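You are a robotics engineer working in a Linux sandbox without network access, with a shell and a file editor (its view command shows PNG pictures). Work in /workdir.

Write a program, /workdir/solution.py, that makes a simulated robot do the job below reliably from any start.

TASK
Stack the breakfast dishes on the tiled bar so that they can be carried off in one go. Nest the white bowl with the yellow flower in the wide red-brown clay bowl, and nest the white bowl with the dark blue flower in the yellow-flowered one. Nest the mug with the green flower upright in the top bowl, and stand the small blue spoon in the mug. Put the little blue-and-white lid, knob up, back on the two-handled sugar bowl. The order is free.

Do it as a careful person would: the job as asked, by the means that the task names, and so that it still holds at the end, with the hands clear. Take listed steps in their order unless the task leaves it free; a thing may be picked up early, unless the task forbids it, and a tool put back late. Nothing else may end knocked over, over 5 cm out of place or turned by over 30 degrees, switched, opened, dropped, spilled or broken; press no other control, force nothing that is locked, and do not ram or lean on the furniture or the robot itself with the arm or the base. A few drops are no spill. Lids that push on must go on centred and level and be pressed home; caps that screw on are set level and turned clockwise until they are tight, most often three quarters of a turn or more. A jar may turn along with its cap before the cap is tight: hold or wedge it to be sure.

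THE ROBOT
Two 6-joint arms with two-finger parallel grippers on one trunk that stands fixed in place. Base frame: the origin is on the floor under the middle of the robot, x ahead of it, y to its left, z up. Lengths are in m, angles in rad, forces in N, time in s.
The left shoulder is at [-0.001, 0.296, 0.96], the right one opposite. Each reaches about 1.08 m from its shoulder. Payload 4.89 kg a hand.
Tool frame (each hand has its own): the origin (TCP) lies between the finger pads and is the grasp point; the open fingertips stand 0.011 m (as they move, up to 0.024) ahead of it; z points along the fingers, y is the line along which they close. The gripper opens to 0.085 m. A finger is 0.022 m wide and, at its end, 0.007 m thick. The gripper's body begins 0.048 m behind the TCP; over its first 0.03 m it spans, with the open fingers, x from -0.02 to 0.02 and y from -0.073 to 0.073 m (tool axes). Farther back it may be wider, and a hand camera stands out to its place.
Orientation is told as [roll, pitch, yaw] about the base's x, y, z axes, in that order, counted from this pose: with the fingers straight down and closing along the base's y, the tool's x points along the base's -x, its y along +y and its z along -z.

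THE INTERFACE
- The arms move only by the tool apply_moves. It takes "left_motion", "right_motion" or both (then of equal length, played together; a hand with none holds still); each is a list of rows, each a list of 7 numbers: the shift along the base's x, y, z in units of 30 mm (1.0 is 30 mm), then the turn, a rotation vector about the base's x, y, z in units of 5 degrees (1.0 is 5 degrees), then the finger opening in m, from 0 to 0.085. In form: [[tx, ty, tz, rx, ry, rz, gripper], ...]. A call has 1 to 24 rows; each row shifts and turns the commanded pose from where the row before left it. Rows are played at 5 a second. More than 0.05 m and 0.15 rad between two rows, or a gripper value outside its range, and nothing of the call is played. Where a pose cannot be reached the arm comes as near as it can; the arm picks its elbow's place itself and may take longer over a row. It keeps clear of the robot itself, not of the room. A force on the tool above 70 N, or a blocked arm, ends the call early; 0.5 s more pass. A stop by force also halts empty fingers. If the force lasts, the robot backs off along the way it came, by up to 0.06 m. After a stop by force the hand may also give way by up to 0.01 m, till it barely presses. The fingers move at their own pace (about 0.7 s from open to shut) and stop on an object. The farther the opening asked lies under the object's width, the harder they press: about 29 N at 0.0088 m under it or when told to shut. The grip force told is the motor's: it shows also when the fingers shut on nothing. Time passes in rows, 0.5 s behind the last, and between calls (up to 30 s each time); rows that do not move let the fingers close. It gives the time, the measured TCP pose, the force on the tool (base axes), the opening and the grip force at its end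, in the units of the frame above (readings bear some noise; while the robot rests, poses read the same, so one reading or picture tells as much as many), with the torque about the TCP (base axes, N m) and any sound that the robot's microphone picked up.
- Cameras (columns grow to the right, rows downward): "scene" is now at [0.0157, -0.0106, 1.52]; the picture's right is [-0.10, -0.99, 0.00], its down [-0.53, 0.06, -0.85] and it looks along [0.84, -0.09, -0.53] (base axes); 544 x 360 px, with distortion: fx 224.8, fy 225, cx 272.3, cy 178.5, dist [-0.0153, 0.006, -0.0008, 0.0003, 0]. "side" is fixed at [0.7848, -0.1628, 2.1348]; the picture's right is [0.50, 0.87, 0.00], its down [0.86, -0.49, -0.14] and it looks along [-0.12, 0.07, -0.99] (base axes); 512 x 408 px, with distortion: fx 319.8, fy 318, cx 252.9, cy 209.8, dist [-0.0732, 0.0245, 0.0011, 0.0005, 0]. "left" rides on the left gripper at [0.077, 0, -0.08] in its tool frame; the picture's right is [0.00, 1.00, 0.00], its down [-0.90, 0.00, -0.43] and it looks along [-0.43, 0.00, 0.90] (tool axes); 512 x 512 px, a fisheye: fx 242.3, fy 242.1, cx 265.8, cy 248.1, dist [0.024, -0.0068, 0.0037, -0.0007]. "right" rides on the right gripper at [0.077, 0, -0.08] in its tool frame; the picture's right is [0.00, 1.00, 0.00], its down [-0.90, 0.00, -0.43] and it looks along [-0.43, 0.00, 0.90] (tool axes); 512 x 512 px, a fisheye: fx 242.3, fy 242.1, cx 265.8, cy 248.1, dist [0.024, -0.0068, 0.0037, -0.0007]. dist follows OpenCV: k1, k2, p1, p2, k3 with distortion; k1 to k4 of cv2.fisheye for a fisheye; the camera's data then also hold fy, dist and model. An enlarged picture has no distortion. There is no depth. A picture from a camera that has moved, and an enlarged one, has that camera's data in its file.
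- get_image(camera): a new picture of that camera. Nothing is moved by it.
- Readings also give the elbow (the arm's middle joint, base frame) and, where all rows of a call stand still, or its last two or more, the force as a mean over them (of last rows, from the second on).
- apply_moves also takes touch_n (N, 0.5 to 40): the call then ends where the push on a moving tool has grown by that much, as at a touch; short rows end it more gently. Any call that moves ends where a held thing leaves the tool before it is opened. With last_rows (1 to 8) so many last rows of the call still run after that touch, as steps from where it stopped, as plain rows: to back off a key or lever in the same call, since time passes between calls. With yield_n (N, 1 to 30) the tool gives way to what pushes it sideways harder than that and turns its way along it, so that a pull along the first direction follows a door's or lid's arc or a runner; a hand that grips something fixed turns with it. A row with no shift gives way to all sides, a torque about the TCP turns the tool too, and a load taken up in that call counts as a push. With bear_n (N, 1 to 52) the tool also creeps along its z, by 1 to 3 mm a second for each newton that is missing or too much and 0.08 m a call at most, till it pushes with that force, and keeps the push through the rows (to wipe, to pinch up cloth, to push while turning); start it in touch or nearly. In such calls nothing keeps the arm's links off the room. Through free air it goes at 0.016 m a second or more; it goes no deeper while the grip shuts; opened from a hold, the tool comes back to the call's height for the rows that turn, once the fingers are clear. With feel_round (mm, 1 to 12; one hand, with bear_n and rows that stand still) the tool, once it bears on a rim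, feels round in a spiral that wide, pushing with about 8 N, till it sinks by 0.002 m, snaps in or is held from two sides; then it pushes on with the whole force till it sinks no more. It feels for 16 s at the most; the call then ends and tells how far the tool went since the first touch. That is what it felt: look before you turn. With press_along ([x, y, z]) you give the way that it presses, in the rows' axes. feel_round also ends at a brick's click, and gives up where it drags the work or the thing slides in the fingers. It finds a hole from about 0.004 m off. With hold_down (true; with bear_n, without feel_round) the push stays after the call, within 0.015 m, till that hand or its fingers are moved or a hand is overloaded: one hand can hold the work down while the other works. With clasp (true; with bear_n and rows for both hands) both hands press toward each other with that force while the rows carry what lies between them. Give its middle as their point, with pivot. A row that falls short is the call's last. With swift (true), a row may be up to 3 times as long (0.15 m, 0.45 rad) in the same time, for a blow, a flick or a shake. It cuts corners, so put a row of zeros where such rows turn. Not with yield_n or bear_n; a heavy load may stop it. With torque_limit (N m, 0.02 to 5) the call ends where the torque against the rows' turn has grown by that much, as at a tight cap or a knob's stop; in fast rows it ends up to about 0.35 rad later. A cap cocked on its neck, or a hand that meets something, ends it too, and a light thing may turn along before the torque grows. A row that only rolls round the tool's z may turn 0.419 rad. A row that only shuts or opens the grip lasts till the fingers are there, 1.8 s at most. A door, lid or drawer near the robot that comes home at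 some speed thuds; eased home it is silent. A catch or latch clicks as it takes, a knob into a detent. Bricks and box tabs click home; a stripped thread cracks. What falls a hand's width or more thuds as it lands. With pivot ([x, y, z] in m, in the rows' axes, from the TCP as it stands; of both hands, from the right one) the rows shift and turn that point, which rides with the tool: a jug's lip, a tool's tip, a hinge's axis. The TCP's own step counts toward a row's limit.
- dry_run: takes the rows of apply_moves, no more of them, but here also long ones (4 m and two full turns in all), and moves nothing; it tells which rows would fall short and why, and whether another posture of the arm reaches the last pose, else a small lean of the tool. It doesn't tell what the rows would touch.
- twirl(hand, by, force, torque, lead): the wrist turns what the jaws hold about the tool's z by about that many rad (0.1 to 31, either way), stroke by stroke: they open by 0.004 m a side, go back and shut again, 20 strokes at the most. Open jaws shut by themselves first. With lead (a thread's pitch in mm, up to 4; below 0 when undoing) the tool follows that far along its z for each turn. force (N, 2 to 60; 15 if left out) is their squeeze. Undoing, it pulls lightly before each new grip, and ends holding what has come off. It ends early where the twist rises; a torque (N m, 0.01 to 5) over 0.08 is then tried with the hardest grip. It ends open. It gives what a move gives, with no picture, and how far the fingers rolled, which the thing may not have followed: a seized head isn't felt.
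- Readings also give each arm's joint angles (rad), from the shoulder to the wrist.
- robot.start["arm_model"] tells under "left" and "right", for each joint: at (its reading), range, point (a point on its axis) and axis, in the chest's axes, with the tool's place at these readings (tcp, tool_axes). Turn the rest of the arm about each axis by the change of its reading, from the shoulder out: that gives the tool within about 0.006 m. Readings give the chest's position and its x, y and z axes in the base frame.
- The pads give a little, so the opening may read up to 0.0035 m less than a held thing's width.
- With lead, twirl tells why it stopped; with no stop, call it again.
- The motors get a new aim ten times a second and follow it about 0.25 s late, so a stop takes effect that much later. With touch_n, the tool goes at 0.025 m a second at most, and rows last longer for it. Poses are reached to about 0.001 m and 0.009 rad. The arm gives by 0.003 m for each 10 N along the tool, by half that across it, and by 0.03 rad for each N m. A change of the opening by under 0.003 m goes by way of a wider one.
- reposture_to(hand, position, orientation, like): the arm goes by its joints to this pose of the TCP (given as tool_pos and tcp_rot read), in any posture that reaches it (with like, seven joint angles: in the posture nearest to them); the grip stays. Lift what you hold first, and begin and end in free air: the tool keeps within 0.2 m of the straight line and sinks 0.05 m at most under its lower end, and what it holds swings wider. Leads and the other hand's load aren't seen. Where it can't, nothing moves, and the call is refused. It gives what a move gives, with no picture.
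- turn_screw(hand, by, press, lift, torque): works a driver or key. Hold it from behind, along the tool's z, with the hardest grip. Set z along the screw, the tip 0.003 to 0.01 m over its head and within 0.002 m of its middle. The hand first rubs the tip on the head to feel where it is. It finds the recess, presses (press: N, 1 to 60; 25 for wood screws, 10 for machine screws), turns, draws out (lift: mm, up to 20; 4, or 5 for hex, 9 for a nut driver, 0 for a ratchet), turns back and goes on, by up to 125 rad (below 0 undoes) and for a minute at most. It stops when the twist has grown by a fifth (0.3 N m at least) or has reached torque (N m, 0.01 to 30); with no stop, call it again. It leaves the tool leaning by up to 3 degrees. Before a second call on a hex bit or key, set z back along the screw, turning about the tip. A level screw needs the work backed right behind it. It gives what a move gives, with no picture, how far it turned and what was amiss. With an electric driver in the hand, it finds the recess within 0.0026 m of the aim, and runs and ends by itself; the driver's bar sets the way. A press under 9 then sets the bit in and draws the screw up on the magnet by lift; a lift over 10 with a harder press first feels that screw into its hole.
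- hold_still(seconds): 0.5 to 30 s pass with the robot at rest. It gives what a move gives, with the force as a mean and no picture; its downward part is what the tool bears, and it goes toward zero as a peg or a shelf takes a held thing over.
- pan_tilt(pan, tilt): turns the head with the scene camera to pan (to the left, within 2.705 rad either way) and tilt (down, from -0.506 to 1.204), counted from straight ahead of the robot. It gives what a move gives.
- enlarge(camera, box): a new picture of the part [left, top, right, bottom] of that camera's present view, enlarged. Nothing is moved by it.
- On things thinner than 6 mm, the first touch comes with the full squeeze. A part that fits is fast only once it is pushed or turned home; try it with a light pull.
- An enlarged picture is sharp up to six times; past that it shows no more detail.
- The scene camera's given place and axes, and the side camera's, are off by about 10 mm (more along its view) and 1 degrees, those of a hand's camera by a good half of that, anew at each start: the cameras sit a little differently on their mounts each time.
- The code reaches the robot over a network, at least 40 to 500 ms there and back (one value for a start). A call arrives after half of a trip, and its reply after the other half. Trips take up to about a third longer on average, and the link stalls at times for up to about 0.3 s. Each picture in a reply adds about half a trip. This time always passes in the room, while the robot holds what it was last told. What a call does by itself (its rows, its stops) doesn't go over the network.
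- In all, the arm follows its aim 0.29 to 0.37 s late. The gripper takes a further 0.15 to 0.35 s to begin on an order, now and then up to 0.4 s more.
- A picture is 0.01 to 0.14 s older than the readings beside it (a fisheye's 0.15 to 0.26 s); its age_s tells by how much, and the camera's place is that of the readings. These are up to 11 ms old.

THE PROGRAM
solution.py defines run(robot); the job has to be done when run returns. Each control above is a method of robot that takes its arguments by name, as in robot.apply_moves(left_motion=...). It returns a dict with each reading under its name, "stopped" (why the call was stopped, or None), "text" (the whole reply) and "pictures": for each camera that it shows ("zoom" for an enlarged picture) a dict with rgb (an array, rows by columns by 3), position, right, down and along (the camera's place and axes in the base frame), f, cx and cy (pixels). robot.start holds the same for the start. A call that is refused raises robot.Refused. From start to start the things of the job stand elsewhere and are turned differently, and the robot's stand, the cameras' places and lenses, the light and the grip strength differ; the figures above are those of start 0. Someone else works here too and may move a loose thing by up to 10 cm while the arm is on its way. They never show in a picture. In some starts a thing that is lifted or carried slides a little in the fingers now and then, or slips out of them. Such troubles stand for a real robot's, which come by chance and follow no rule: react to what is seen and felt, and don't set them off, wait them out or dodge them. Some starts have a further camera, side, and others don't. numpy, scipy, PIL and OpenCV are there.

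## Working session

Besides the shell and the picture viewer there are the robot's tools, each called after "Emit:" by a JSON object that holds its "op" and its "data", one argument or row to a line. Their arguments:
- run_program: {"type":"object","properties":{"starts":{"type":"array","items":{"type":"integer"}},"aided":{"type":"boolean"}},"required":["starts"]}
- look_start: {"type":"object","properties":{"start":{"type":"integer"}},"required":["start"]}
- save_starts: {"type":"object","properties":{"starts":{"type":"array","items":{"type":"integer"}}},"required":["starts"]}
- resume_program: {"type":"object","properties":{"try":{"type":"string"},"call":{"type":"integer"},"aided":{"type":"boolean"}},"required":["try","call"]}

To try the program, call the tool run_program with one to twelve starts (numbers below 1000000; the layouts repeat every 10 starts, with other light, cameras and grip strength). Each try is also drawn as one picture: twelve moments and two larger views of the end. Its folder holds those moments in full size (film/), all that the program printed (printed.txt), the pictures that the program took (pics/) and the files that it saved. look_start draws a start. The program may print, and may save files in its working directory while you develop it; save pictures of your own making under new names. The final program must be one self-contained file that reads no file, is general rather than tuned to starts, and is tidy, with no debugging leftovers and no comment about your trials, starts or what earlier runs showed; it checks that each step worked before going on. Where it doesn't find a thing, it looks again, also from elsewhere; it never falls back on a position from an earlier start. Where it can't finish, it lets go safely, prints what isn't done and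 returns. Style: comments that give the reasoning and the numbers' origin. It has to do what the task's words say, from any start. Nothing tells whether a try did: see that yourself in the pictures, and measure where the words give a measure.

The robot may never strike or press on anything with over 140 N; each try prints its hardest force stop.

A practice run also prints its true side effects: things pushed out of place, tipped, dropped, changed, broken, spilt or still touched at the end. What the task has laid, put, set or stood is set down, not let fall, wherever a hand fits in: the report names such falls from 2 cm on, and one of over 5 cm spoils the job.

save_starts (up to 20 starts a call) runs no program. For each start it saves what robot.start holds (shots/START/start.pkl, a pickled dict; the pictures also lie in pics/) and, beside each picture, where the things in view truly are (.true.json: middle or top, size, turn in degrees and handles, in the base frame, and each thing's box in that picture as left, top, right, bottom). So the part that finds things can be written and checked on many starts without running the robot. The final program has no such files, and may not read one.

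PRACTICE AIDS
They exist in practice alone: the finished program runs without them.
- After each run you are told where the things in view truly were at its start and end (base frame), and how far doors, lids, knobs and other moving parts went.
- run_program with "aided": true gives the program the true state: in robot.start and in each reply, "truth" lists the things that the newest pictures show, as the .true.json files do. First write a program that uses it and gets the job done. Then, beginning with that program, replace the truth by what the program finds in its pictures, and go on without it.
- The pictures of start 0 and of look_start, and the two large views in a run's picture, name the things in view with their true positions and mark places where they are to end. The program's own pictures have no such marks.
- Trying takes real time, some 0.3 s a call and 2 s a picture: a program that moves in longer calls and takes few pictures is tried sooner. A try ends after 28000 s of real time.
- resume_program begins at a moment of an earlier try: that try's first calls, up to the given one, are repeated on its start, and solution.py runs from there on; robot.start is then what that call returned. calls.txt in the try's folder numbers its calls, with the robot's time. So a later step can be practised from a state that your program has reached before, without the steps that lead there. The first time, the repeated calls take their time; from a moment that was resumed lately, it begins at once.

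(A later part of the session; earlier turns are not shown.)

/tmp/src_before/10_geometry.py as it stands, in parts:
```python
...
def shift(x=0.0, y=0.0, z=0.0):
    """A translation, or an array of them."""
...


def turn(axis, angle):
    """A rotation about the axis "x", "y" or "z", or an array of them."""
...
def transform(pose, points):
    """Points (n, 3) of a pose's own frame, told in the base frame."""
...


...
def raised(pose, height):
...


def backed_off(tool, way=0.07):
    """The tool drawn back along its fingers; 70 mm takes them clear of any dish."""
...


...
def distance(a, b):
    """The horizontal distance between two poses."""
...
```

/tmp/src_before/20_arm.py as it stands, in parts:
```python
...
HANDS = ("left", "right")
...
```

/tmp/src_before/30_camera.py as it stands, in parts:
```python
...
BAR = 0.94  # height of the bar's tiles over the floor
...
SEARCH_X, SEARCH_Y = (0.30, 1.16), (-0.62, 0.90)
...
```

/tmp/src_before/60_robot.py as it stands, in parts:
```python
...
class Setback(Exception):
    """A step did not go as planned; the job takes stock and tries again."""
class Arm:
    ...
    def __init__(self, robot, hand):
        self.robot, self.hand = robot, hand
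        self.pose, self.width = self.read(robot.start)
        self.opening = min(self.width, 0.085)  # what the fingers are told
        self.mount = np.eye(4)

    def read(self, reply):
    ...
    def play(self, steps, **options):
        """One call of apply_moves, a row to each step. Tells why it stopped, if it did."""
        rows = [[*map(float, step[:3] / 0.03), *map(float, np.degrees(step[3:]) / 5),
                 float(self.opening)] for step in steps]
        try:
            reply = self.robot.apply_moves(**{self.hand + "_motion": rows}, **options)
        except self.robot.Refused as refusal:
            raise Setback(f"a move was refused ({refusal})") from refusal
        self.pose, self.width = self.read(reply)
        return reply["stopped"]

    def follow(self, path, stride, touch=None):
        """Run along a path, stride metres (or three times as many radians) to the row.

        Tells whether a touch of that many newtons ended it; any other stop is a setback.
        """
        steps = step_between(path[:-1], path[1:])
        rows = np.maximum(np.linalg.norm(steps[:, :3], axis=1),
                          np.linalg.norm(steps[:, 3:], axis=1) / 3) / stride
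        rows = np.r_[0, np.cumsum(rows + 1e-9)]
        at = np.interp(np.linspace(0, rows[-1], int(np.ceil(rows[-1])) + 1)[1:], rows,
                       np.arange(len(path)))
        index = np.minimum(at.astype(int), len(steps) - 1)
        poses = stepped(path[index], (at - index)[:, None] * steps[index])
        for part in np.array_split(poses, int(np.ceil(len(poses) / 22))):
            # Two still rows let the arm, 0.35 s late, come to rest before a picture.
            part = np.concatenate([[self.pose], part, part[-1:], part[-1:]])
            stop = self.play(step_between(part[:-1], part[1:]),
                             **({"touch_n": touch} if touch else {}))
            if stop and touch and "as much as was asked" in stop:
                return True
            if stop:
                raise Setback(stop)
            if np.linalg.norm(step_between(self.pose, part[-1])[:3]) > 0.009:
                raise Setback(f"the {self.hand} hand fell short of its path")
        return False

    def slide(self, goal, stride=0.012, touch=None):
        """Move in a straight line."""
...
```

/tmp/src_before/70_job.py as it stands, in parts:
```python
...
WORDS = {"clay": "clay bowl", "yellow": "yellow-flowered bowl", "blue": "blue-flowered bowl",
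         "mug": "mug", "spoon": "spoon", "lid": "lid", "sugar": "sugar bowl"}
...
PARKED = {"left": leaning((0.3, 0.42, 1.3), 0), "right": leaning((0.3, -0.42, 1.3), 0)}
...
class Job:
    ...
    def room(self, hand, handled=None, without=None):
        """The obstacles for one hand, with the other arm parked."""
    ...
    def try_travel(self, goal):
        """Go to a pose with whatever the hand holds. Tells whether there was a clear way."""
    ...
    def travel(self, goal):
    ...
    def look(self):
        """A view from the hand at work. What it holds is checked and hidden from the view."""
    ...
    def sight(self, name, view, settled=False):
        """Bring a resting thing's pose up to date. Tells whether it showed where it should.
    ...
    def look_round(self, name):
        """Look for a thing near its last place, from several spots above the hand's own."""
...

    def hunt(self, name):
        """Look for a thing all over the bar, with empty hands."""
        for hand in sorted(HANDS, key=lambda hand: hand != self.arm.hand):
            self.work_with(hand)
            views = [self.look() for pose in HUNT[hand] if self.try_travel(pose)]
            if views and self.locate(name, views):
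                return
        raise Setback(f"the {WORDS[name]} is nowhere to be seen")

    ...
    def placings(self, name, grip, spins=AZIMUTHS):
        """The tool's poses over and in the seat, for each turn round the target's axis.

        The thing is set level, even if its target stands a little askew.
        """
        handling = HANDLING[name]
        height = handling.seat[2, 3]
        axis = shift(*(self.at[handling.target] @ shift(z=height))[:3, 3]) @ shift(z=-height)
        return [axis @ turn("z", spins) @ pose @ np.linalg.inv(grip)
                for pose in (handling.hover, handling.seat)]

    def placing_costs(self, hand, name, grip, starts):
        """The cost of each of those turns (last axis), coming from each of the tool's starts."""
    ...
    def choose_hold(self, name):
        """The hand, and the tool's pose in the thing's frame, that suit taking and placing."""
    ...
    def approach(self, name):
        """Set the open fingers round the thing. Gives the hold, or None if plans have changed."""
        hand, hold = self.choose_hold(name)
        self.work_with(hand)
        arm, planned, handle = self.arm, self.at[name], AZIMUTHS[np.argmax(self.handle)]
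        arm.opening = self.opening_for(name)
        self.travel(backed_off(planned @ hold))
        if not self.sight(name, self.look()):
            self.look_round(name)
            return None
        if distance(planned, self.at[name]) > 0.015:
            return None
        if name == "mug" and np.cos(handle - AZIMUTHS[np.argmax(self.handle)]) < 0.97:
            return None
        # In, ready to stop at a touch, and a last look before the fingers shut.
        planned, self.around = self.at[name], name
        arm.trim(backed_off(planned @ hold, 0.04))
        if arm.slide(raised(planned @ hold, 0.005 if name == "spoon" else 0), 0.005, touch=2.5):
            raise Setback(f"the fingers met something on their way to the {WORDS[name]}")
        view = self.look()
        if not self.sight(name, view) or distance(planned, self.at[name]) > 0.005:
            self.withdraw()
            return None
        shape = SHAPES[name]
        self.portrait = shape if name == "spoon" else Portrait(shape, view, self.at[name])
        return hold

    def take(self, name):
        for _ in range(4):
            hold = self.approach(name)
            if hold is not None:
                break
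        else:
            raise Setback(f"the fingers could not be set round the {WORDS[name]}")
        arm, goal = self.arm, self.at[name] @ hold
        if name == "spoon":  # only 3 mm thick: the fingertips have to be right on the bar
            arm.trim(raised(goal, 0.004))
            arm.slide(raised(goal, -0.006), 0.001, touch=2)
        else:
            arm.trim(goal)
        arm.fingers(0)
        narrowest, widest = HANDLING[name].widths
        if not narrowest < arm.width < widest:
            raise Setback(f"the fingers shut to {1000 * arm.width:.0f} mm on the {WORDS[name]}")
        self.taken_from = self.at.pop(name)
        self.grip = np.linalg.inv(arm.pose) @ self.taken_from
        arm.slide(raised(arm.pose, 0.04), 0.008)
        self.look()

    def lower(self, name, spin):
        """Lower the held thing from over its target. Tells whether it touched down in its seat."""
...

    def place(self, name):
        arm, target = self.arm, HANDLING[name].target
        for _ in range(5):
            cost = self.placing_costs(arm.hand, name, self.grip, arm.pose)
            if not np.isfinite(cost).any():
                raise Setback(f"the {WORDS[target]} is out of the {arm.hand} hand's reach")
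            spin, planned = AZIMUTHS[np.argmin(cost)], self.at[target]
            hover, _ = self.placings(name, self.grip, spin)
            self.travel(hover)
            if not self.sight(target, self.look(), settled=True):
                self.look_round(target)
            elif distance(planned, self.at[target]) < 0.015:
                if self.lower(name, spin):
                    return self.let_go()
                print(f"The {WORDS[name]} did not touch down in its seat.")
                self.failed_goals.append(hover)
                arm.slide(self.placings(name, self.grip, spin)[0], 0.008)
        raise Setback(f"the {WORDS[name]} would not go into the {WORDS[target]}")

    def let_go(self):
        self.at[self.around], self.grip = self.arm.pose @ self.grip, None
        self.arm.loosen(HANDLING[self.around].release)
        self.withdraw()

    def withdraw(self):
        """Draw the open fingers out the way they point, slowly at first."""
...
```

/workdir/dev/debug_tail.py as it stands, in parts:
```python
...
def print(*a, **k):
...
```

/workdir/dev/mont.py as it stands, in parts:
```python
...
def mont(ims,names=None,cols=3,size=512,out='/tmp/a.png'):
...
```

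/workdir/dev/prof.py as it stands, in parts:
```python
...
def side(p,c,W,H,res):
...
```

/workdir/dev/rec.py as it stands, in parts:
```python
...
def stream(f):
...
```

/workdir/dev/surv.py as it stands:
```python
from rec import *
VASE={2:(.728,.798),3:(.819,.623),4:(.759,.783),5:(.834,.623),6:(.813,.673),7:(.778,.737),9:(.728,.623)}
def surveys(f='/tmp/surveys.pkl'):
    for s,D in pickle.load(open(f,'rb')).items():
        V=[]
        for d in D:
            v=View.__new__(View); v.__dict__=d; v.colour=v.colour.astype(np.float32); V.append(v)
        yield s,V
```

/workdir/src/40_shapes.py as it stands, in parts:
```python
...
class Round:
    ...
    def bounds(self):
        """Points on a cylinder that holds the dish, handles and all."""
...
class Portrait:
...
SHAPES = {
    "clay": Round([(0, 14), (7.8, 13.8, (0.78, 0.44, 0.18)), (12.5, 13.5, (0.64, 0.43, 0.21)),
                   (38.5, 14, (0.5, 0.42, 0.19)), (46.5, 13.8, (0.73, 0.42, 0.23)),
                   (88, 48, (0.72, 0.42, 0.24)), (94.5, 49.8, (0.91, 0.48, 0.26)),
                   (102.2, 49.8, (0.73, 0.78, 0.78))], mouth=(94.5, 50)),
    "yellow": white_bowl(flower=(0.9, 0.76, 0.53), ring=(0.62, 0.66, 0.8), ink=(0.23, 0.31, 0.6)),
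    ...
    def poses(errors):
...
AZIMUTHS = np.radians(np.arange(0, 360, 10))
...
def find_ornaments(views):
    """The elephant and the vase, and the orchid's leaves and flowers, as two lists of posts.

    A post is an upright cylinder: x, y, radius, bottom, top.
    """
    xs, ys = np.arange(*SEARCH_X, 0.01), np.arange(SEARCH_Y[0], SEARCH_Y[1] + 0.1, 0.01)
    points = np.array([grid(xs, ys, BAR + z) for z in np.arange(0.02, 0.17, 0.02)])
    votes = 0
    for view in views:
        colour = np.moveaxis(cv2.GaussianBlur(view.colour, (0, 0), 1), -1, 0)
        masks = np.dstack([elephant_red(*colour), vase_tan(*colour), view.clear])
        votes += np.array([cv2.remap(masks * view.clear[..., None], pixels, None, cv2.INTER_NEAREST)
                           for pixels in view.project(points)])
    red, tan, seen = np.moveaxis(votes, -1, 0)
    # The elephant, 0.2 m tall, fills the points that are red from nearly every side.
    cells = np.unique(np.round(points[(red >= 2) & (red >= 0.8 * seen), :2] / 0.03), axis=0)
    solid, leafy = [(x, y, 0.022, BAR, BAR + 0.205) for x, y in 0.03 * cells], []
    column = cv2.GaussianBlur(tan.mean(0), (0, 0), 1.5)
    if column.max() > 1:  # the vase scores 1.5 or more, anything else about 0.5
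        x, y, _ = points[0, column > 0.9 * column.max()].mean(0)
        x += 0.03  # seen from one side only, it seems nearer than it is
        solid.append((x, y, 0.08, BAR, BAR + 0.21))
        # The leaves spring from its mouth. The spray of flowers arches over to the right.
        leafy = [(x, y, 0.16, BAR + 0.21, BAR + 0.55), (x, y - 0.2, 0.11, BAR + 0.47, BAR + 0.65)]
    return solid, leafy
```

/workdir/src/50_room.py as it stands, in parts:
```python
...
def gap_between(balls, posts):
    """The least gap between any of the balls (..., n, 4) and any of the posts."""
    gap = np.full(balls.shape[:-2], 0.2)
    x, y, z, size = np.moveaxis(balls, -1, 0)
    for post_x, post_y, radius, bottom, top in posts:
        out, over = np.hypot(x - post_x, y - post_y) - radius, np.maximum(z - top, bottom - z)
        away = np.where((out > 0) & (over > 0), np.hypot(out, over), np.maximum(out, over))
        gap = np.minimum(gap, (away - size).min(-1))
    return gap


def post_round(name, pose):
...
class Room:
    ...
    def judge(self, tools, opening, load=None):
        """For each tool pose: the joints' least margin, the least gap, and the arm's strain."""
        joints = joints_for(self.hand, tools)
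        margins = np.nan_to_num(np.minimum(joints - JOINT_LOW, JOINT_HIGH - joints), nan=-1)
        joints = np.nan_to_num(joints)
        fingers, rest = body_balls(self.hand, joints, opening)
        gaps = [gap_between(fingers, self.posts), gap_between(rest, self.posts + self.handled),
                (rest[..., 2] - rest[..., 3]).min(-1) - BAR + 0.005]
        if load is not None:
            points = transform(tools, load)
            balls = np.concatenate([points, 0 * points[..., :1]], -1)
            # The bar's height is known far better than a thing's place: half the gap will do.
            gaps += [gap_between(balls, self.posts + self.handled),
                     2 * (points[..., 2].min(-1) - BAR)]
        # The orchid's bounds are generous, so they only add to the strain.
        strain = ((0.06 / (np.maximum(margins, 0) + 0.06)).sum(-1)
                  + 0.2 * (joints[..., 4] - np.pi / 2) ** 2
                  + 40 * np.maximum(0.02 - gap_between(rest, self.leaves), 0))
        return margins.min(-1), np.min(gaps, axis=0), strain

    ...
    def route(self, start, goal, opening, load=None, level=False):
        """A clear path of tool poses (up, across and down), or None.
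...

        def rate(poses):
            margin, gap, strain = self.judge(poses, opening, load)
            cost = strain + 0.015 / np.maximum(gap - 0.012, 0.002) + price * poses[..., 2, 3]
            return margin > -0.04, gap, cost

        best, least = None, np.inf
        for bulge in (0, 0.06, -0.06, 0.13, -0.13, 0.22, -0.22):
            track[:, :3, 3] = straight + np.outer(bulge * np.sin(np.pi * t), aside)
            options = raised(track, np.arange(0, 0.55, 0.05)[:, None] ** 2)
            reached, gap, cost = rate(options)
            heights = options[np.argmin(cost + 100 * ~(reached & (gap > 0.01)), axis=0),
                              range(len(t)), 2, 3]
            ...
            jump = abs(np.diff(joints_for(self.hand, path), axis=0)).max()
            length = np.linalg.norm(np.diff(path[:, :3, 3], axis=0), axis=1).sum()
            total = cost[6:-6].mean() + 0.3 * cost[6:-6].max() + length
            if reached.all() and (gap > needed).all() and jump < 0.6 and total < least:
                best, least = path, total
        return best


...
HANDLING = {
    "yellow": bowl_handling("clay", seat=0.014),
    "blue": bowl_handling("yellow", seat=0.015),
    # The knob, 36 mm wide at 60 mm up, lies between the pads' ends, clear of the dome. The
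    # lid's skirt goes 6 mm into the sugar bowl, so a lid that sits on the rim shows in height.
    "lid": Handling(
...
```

View /tmp/a.png

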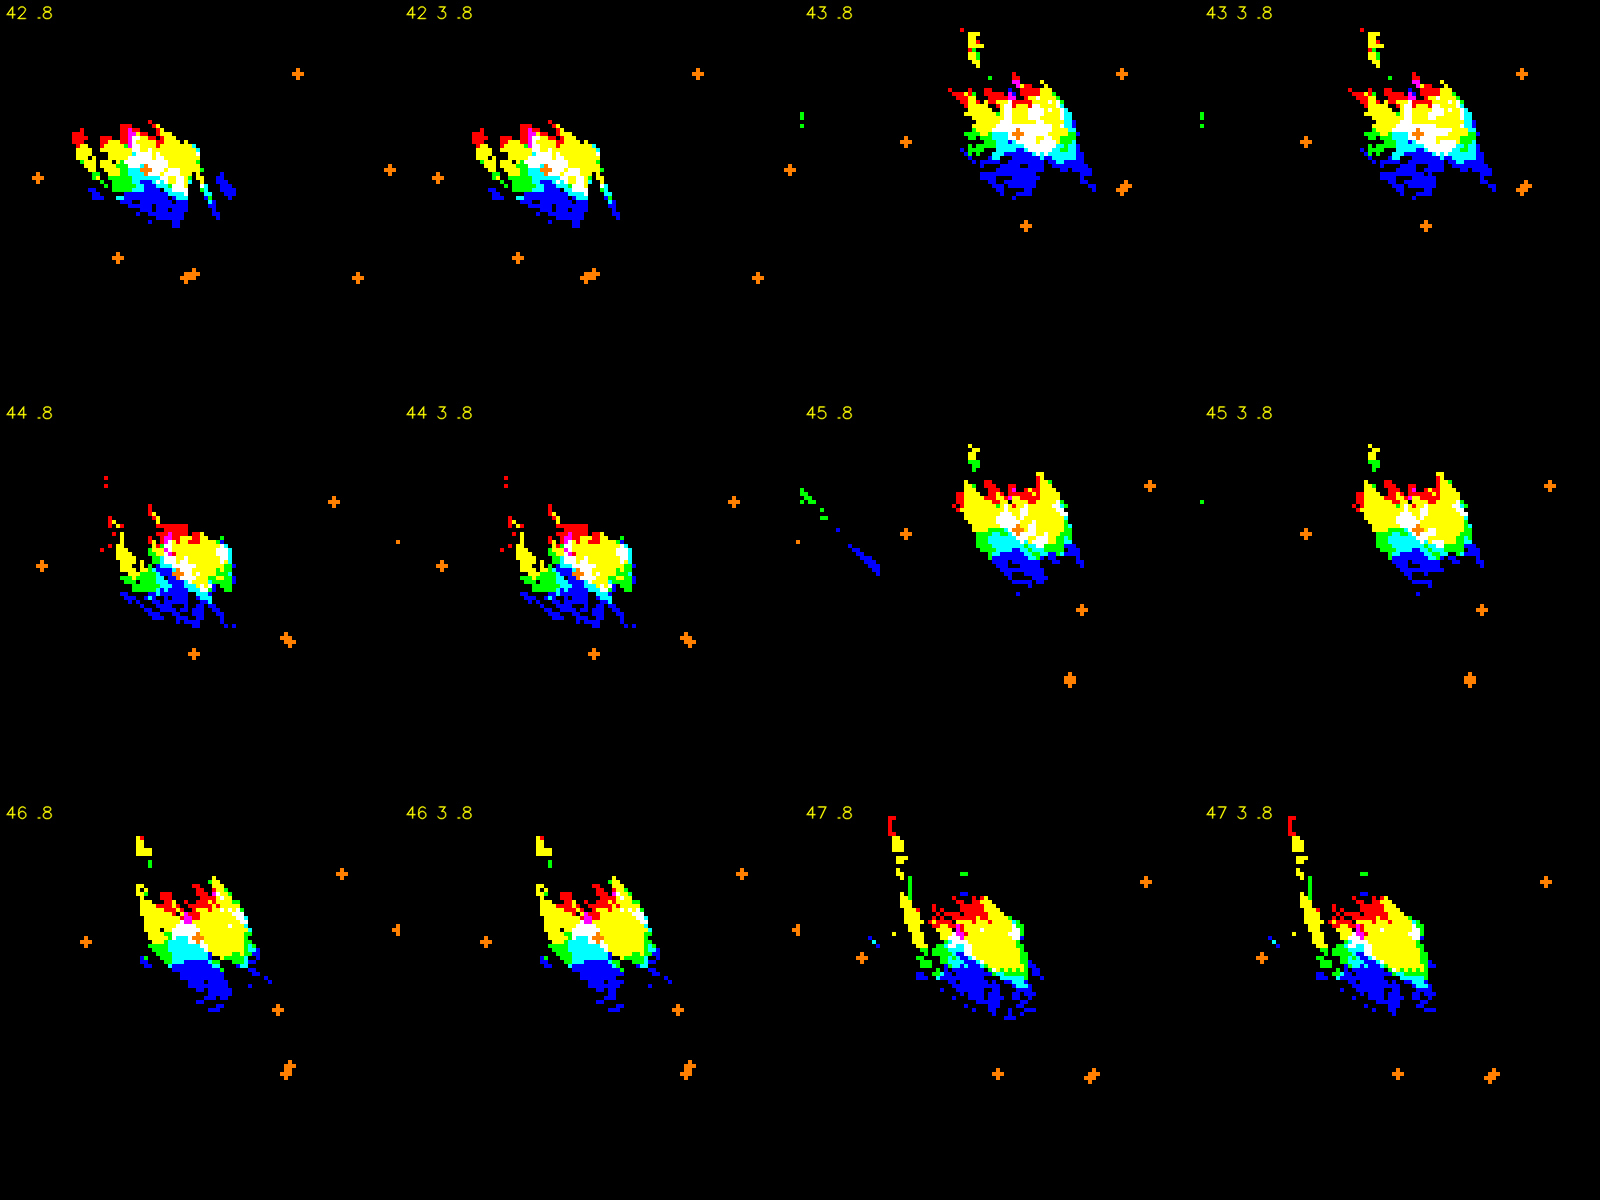

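```bash
cd /workdir && python - <<'E'
p='src/40_shapes.py'; s=open(p).read()
s=s.replace('''    # The elephant, 0.2 m tall, fills the points that are red from nearly every side.
    cells = np.unique(np.round(points[(red >= 2) & (red >= 0.8 * seen), :2] / 0.03), axis=0)
''','''    # The elephant, 0.2 m tall, stands where points 40 to 100 mm up are red from nearly every side.
    filled = ((red >= 2) & (red >= 0.8 * seen))[1:5].any(0)
    cells = np.unique(np.round(points[0, filled, :2] / 0.03), axis=0)
''')
open(p,'w').write(s)

p='src/60_robot.py'; s=open(p).read()
s=s.replace('''        self.opening = min(self.width, 0.085)  # what the fingers are told
''','''        self.aim = self.pose                   # where the next call's first row counts from
        self.opening = min(self.width, 0.085)  # what the fingers are told
''')
s=s.replace('''        self.pose, self.width = self.read(reply)
        return reply["stopped"]
''','''        self.pose, self.width = self.read(reply)
        self.aim = self.pose
        return reply["stopped"]
''')
s=s.replace("np.concatenate([[self.pose], part,","np.concatenate([[self.aim], part,")
s=s.replace('''> 0.009:
                raise Setback(f"the {self.hand} hand fell short''','''> 0.009:
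                self.aim = part[-1]
                raise Setback(f"the {self.hand} hand fell short''')
open(p,'w').write(s)

p='src/70_job.py'; s=open(p).read()
s=s.replace('''    def hunt(self, name):''','''    def confirm(self, name, settled=False):
        """Tells whether a resting thing is still where it was, and keeps the hand there if so."""
        was, here = self.at[name], self.arm.pose
        if not self.sight(name, self.look(), settled):
            self.look_round(name)
        stayed = distance(was, self.at[name]) < 0.015
        if stayed and self.arm.pose is not here:
            self.travel(here)
        return stayed

    def hunt(self, name):''')
s=s.replace('''        handling = HANDLING[name]
        height = handling.seat[2, 3]
        axis = shift(*(self.at[handling.target] @ shift(z=height))[:3, 3]) @ shift(z=-height)
        return [axis @ turn("z", spins) @ pose @ np.linalg.inv(grip)
                for pose in (handling.hover, handling.seat)]
''','''        target, seat = HANDLING[name].target, HANDLING[name].seat
        lowest = transform(seat, SHAPES[name].bounds())[:, 2].min()
        axis = shift(*(self.at[target] @ shift(z=lowest))[:3, 3]) @ shift(z=-lowest)
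        seats = axis @ turn("z", spins) @ seat @ np.linalg.inv(grip)
        return raised(seats, SHAPES[target].height + 0.025 - lowest), seats
''')
s=s.replace('''"""The tool's poses over and in the seat, for each turn round the target's axis.''','''"""The tool's poses 25 mm over the rim and in the seat, for each turn round the target.''')
s=s.replace('''        if not self.sight(name, self.look()):
            self.look_round(name)
            return None
        if distance(planned, self.at[name]) > 0.015:
            return None
''','''        if not self.confirm(name):
            return None
''')
s=s.replace('''> 0.005:
            self.withdraw()
            return None
''','''> 0.005:
            self.failed_goals.append(self.goal)
            self.withdraw()
            return None
''')
s=s.replace("raised(arm.pose, 0.04), 0.008)","raised(arm.pose, 0.035), 0.008)")
a=s.index("    def place(self, name):"); b=s.index("    def let_go")
s=s[:a]+'''    def carry(self, name):
        """Take the held thing to over its target. Gives the turn that it arrives in."""
        arm = self.arm
        cost = self.placing_costs(arm.hand, name, self.grip, arm.pose)
        for spin in AZIMUTHS[np.argsort(cost)[:np.isfinite(cost).sum()]]:
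            if self.try_travel(self.placings(name, self.grip, spin)[0]):
                return spin
        raise Setback(f"the {arm.hand} hand cannot reach the {WORDS[HANDLING[name].target]}")

    def place(self, name):
        target = HANDLING[name].target
        for _ in range(4):
            spin = self.carry(name)
            if self.confirm(target, settled=True):
                if self.lower(name, spin):
                    return self.let_go()
                print(f"The {WORDS[name]} did not touch down in its seat.")
                self.failed_goals.append(self.goal)
                self.arm.slide(self.placings(name, self.grip, spin)[0], 0.008)
        raise Setback(f"the {WORDS[name]} would not go into the {WORDS[target]}")

'''+s[b:]
open(p,'w').write(s)
E
cd dev && cat > lay.py <<'E'
# true layouts + ornaments for offline planning tests
from surv import *
def layouts():
    f='/tmp/lay.pkl'
    if not os.path.exists(f):
        out={}
        for s,V in surveys():
            a,b=find_ornaments(V); T={}
            for t in [t for v in V for t in v.truth][::-1]:
                nm=t['name']
                if 'top' in t and 'mug' in nm: T['mug']=shift(*t['top'][:2],BAR)@turn('z',np.radians(t.get('yaw',0)))
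                if 'centre' not in t: continue
                k={'clay bowl':'clay','enamel spoon':'spoon','sugar bowl':'sugar','sugar bowl lid':'lid'}.get(nm)
                if nm=='talavera bowl': k='yellow' if t['centre'][0]<.72 else 'blue'
                if k: T[k]=shift(*t['centre'][:2],BAR)@turn('z',np.radians(t['yaw']))
            out[s%10]=(T,a,b)
        pickle.dump(out,open(f,'wb'))
    return pickle.load(open(f,'rb'))
class R: pass
START=stream('/workdir/runs/010_start42/record.pkl')[0][2] if not os.path.exists('/tmp/start.pkl') else pickle.load(open('/tmp/start.pkl','rb'))
if not os.path.exists('/tmp/start.pkl'): pickle.dump({k:v for k,v in START.items() if k!='pictures'},open('/tmp/start.pkl','wb'))
def mkjob(T,a,b):
    r=R(); r.start=START; job=Job(r); job.at=dict(T); job.ornaments,job.leaves=a,b; job.handle[0]=1
    for h in HANDS: job.arms[h].pose=PARKED[h]
    return job
def plan(job,name,paths=None):
    t0=time.time()
    try: h,hold=job.choose_hold(name)
    except Setback:
        job.at[name]=shift(*job.at[HANDLING[name].target][:3,3])@HANDLING[name].seat
        return name+' NONE'
    tool=job.at[name]@hold; grip=np.linalg.inv(hold); cost=job.placing_costs(h,name,grip,tool)
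    r1=job.room(h).route(job.arms[h].pose,backed_off(tool),HANDLING[name].opening)
    job.at.pop(name); load=transform(grip,SHAPES[name].bounds())
    for k,spin in enumerate(AZIMUTHS[np.argsort(cost)[:np.isfinite(cost).sum()]]):
        hv,g=job.placings(name,grip,spin)
        r2=job.room(h).route(raised(tool,.035),hv,.01,load,name!='spoon')
        if r2 is not None: break
    job.at[name]=g@grip
    r3=job.room(h).route(backed_off(g),PARKED[h],.02)
    if paths is not None: paths.append((name,h,r1,r2,load,dict(job.at)))
    az=lambda t:int(np.degrees(np.arctan2(t[1,2],t[0,2])))
    return f"{name} {h[0]} l{np.degrees(np.arccos(-tool[2,2])):.0f} {az(tool)}>{az(g)} c{cost.min():.1f}{'' if k==0 else ' SPIN%d'%k} {'' if all(x is not None for x in (r1,r2,r3)) else 'NOWAY'+str([int(x is not None) for x in (r1,r2,r3)])}"
if __name__=='__main__':
    import matplotlib
E
cat > t.tmp.py <<'E'
from lay import *
ims=[]
for s,(T,a,b) in sorted(layouts().items()):
    job=mkjob(T,a,b); P=[]; t=time.time()
    print(s,*[plan(job,n,P) for n in HANDLING],round(time.time()-t),sep='|')
    im=np.full((400,600,3),255,np.uint8); px=lambda p:(int((.9-p[1])*400),int((1.2-p[0])*400))
    for x,y,r,*_ in a: cv2.circle(im,px((x,y)),int(r*400),(200,150,150),-1)
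    for n,p in T.items(): x,y,r,*_=post_round(n,p); cv2.circle(im,px((x,y)),int(r*400),(150,150,150),1); cv2.putText(im,n,px((x,y)),0,.4,(0,0,0))
    for name,h,r1,r2,load,_ in P:
        if r2 is None: continue
        L=transform(r2,load)
        for c,z in zip(L.mean(1),L[...,2].min(1)-BAR): cv2.circle(im,px(c),2,(0,160,0) if z<.05 else (255,160,0) if z<.09 else (255,0,0),-1)
    ims.append(im)
mont(ims,None,cols=3,size=600); im=cv2.imread('/tmp/a.png'); cv2.imwrite('/tmp/a.png',np.vstack([im[i*600:i*600+400] for i in range(4)]))
E
OMP_NUM_THREADS=1 python t.tmp.py
```

```text
0|yellow r l44 115>130 c0.8 |blue r l44 3>20 c0.6 |lid l l35 -25>-10 c0.5 |mug l l0 0>0 c0.4 |spoon l l15 -129>-29 c0.6 |18
1|yellow r l44 127>140 c0.8 |blue r l44 -6>19 c0.7 |lid l l35 -26>-10 c0.6 |mug l l0 0>0 c0.4 |spoon l l28 83>-50 c0.6 |19
2|yellow r l44 140>140 c0.8 |blue r l44 14>40 c0.6 |lid l l35 -17>0 c0.5 |mug l l0 0>0 c0.4 |spoon l l28 114>-100 c0.6 |13
3|yellow r l44 105>120 c0.8 |blue r l44 -8>9 c0.6 |lid l l50 -12>39 c1.0 |mug l l0 0>0 c0.5 |spoon l l0 0>-29 c1.0 |14
4|yellow r l44 125>150 c0.7 |blue r l44 -5>19 c0.7 |lid l l35 -18>0 c0.4 |mug l l0 0>0 c0.4 |spoon l l28 -76>-9 c0.5 |13
5|yellow r l44 117>140 c0.7 |blue r l44 -8>10 c0.7 |lid l l35 -28>-10 c0.5 |mug l l0 0>0 c0.4 |spoon l l0 0>-29 c1.0 |13
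6|yellow r l44 112>140 c0.8 |blue r l44 2>19 c0.6 |lid l l35 -19>-10 c0.5 |mug l l0 0>0 c0.4 |spoon l l15 -88>-20 c0.7 |8
7|yellow r l44 122>150 c0.7 |blue r l44 -6>9 c0.7 |lid l l35 -19>-10 c0.4 |mug l l0 0>0 c0.4 |spoon l l28 41>-140 c0.7 |13
8|yellow r l44 128>149 c0.7 |blue r l44 94>140 c0.6 |lid l l35 -37>10 c0.6 |mug l l0 0>0 c0.4 |spoon l l15 -121>-40 c0.7 |15
9|yellow r l44 145>170 c0.7 |blue r l44 -10>9 c0.8 |lid r l35 15>29 c0.5 |mug l l0 0>0 c0.4 |spoon l l28 -55>-29 c0.5 |16
```

View /tmp/a.png

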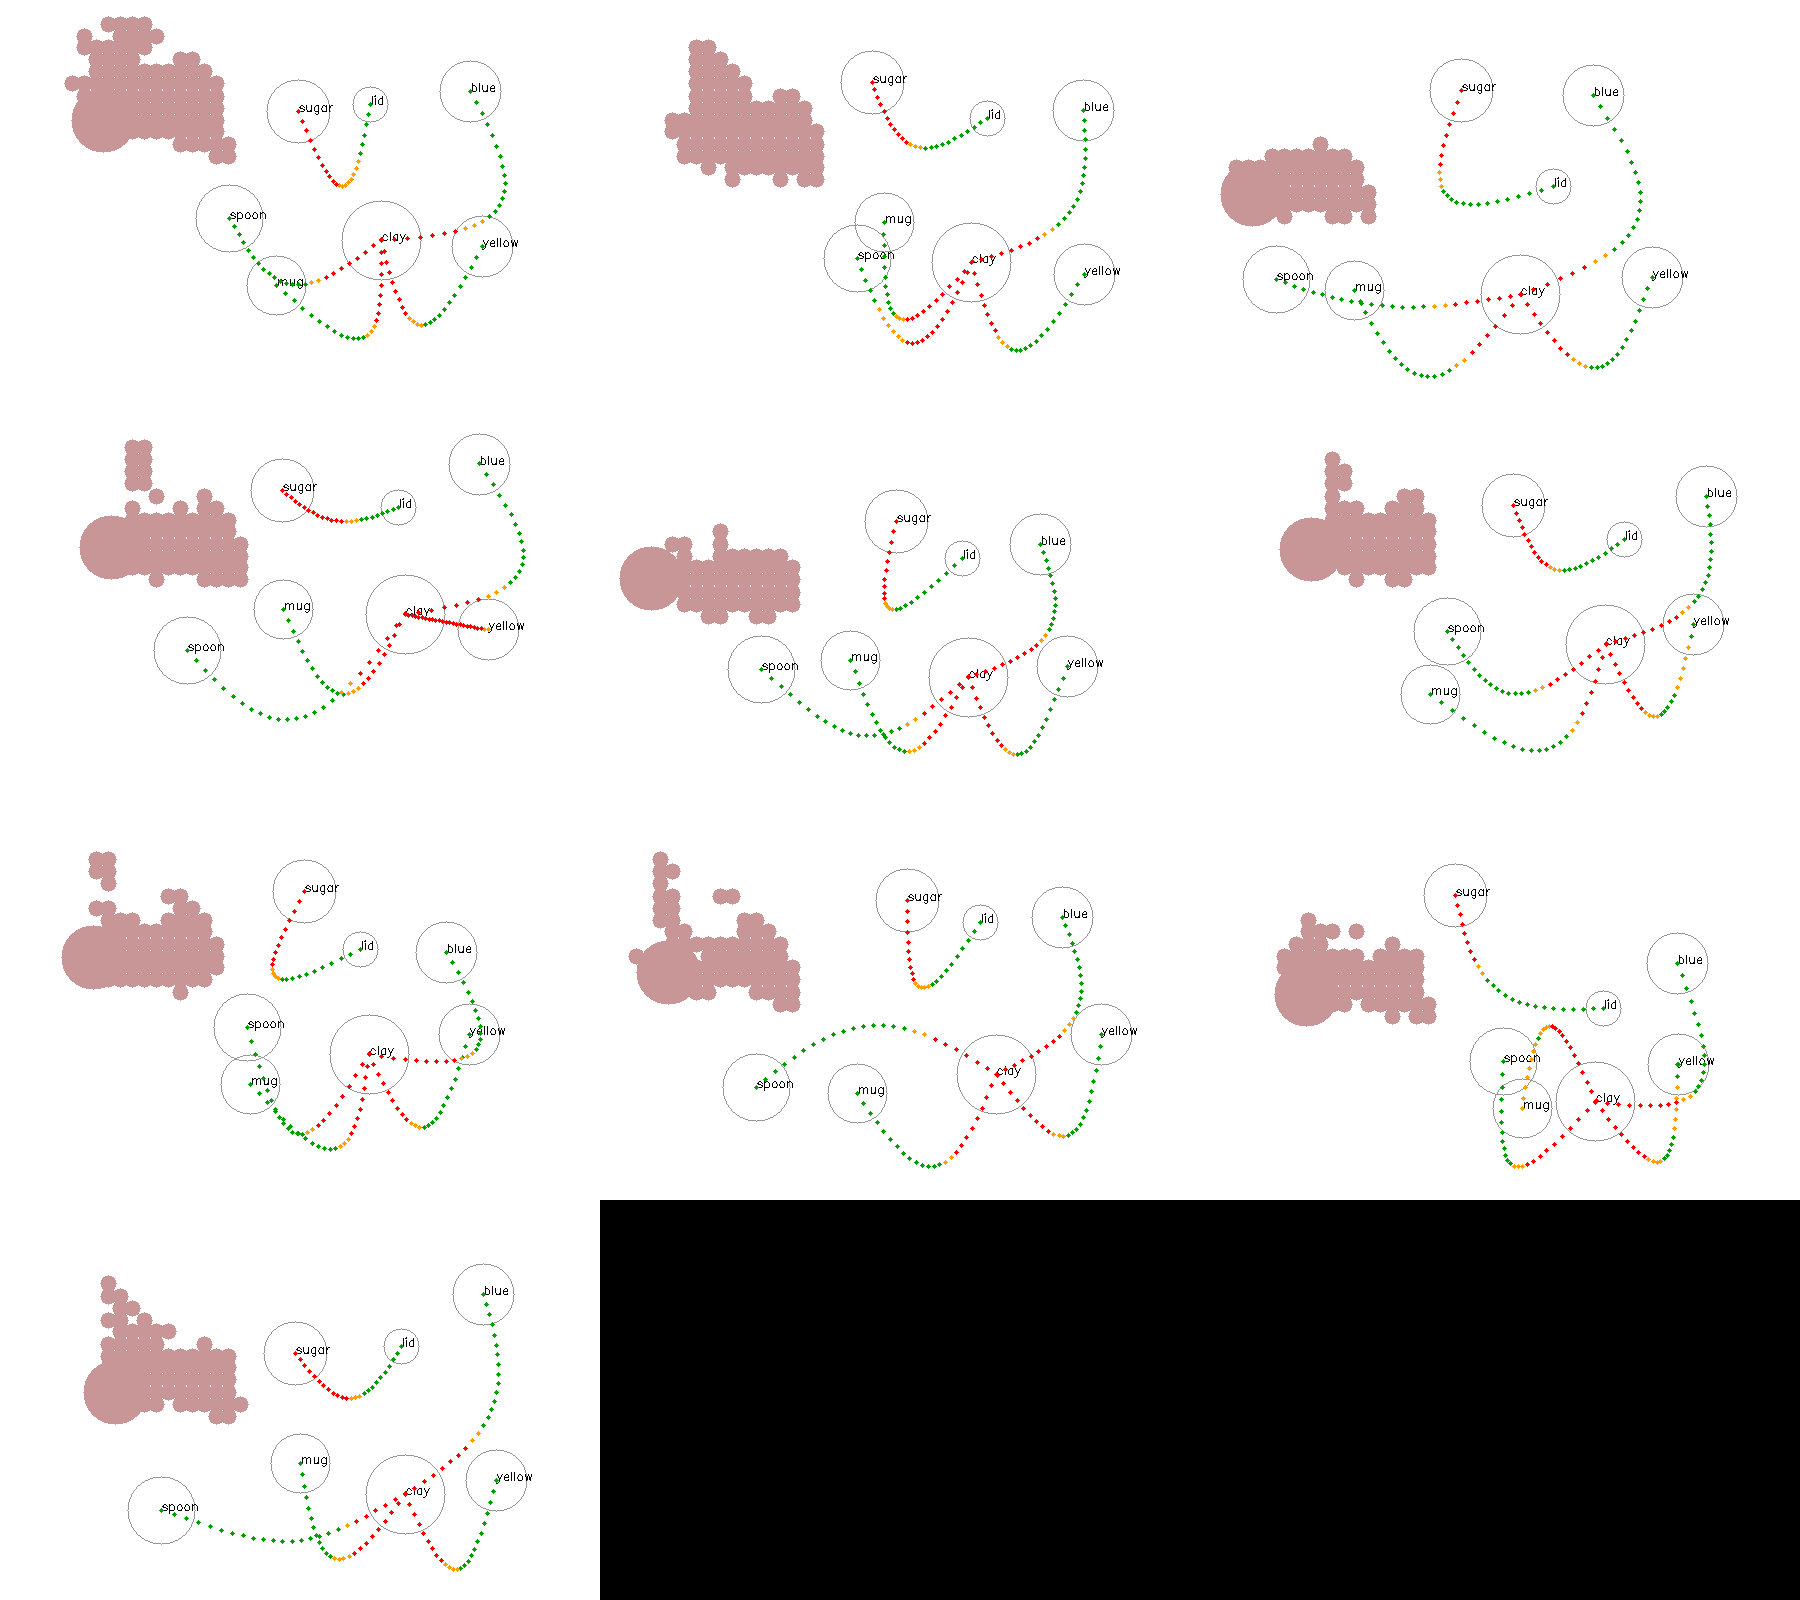

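```bash
cd /workdir && python - <<'E'
p='src/50_room.py'; s=open(p).read()
s=s.replace('''    for post_x, post_y, radius, bottom, top in posts:
        out, over''','''    for post_x, post_y, radius, bottom, top in posts:
        out, over''')
s=s.replace('''        if load is not None:
            straight[:, 2] = straight[:, 2].min()
''','''        box = -np.inf, np.inf
        if load is not None:
            straight[:, 2] = straight[:, 2].min()
            # Its detours lead toward the middle of the bar only, never over the edge.
            known = np.vstack([straight, (np.mean(SEARCH_X), np.mean(SEARCH_Y), straight[0, 2])])
            box = known.min(0), known.max(0)
''')
s=s.replace('''            cost = strain + 0.015 / np.maximum(gap - 0.012, 0.002) + price * poses[..., 2, 3]
            return margin > -0.04, gap, cost
''','''            height = poses[..., 2, 3] - straight[:, 2].min()
            cost = 1 + strain + 0.015 / np.maximum(gap - 0.012, 0.002) + price * height
            return margin > -0.04, gap, cost
''')
s=s.replace("track[:, :3, 3] = straight + np.outer(bulge * np.sin(np.pi * t), aside)","track[:, :3, 3] = np.clip(straight + np.outer(bulge * np.sin(np.pi * t), aside), *box)")
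s=s.replace('''            length = np.linalg.norm(np.diff(path[:, :3, 3], axis=0), axis=1).sum()
            total = cost[6:-6].mean() + 0.3 * cost[6:-6].max() + length
''','''            total = cost[1:] @ np.linalg.norm(np.diff(path[:, :3, 3], axis=0), axis=1)
''')
s=s.replace('''    gap = np.full(balls.shape[:-2], 0.2)
    x, y, z, size = np.moveaxis(balls, -1, 0)
''','''    gap = np.full(balls.shape[:-2], 0.2)
    x, y, z, size = np.float32(np.moveaxis(balls, -1, 0), order="C")
''') if False else s
open(p,'w').write(s)
E
cd dev && OMP_NUM_THREADS=1 python -m cProfile -s tottime t.tmp.py | head -30 | cut -c1-170
```

```text
0|yellow r l44 115>130 c0.8 |blue r l44 3>20 c0.6 |lid l l35 -25>-10 c0.5 |mug l l0 0>0 c0.4 |spoon l l15 -129>-29 c0.6 |19
1|yellow r l44 127>140 c0.8 |blue r l44 -6>19 c0.7 |lid l l35 -26>-10 c0.6 |mug l l0 0>0 c0.4 |spoon l l28 83>-50 c0.6 |19
2|yellow r l44 140>140 c0.8 |blue r l44 14>40 c0.6 |lid l l35 -17>0 c0.5 |mug l l0 0>0 c0.4 |spoon l l28 114>-100 c0.6 |13
3|yellow r l44 105>120 c0.8 |blue r l44 -8>9 c0.6 |lid l l50 -12>39 c1.0 |mug l l0 0>0 c0.5 |spoon l l0 0>-29 c1.0 |15
4|yellow r l44 125>150 c0.7 |blue r l44 -5>19 c0.7 |lid l l35 -18>0 c0.4 |mug l l0 0>0 c0.4 |spoon l l28 -76>-9 c0.5 |14
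5|yellow r l44 117>140 c0.7 |blue r l44 -8>10 c0.7 |lid l l35 -28>-10 c0.5 |mug l l0 0>0 c0.4 |spoon l l0 0>-29 c1.0 |15
6|yellow r l44 112>140 c0.8 |blue r l44 2>19 c0.6 |lid l l35 -19>-10 c0.5 |mug l l0 0>0 c0.4 |spoon l l15 -88>-20 c0.7 |16
7|yellow r l44 122>150 c0.7 |blue r l44 -6>9 c0.7 |lid l l35 -19>-10 c0.4 |mug l l0 0>0 c0.4 |spoon l l28 41>-140 c0.7 |16
8|yellow r l44 128>149 c0.7 |blue r l44 94>140 c0.6 |lid l l35 -37>10 c0.6 |mug l l0 0>0 c0.4 |spoon l l15 -121>-40 c0.7 |16
9|yellow r l44 145>170 c0.7 |blue r l44 -10>9 c0.8 |lid r l35 15>29 c0.5 |mug l l0 0>0 c0.4 |spoon l l28 -55>-29 c0.5 |16
         7907919 function calls (7891654 primitive calls) in 160.906 seconds

   Ordered by: internal time

   ncalls  tottime  percall  cumtime  percall filename:lineno(function)
    11496  125.333    0.011  140.127    0.012 50_room.py:28(gap_between)
   878117   12.758    0.000   12.758    0.000 {method 'reduce' of 'numpy.ufunc' objects}
     7408    1.552    0.000    3.011    0.000 20_arm.py:17(joints_for)
     5214    1.549    0.000    5.176    0.001 20_arm.py:37(links_for)
     8992    1.417    0.000    2.028    0.000 40_shapes.py:60(bounds)
    40274    1.173    0.000    2.705    0.000 10_geometry.py:17(turn)
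   814370    1.086    0.000   13.966    0.000 {method 'min' of 'numpy.ndarray' objects}
     5064    0.889    0.000    7.388    0.001 50_room.py:8(body_balls)
    16358    0.869    0.000    0.987    0.000 10_geometry.py:55(transform)
    80125    0.792    0.000    1.607    0.000 _shape_base_impl.py:1211(tile)
   266199    0.700    0.000    0.700    0.000 {built-in method numpy.array}
   814370    0.567    0.000   12.881    0.000 _methods.py:45(_amin)
     3582    0.563    0.000  149.448    0.042 50_room.py:51(judge)
    82396    0.530    0.000    0.726    0.000 _twodim_base_impl.py:176(eye)
    49376    0.450    0.000    0.649    0.000 numeric.py:1420(normalize_axis_tuple)
```

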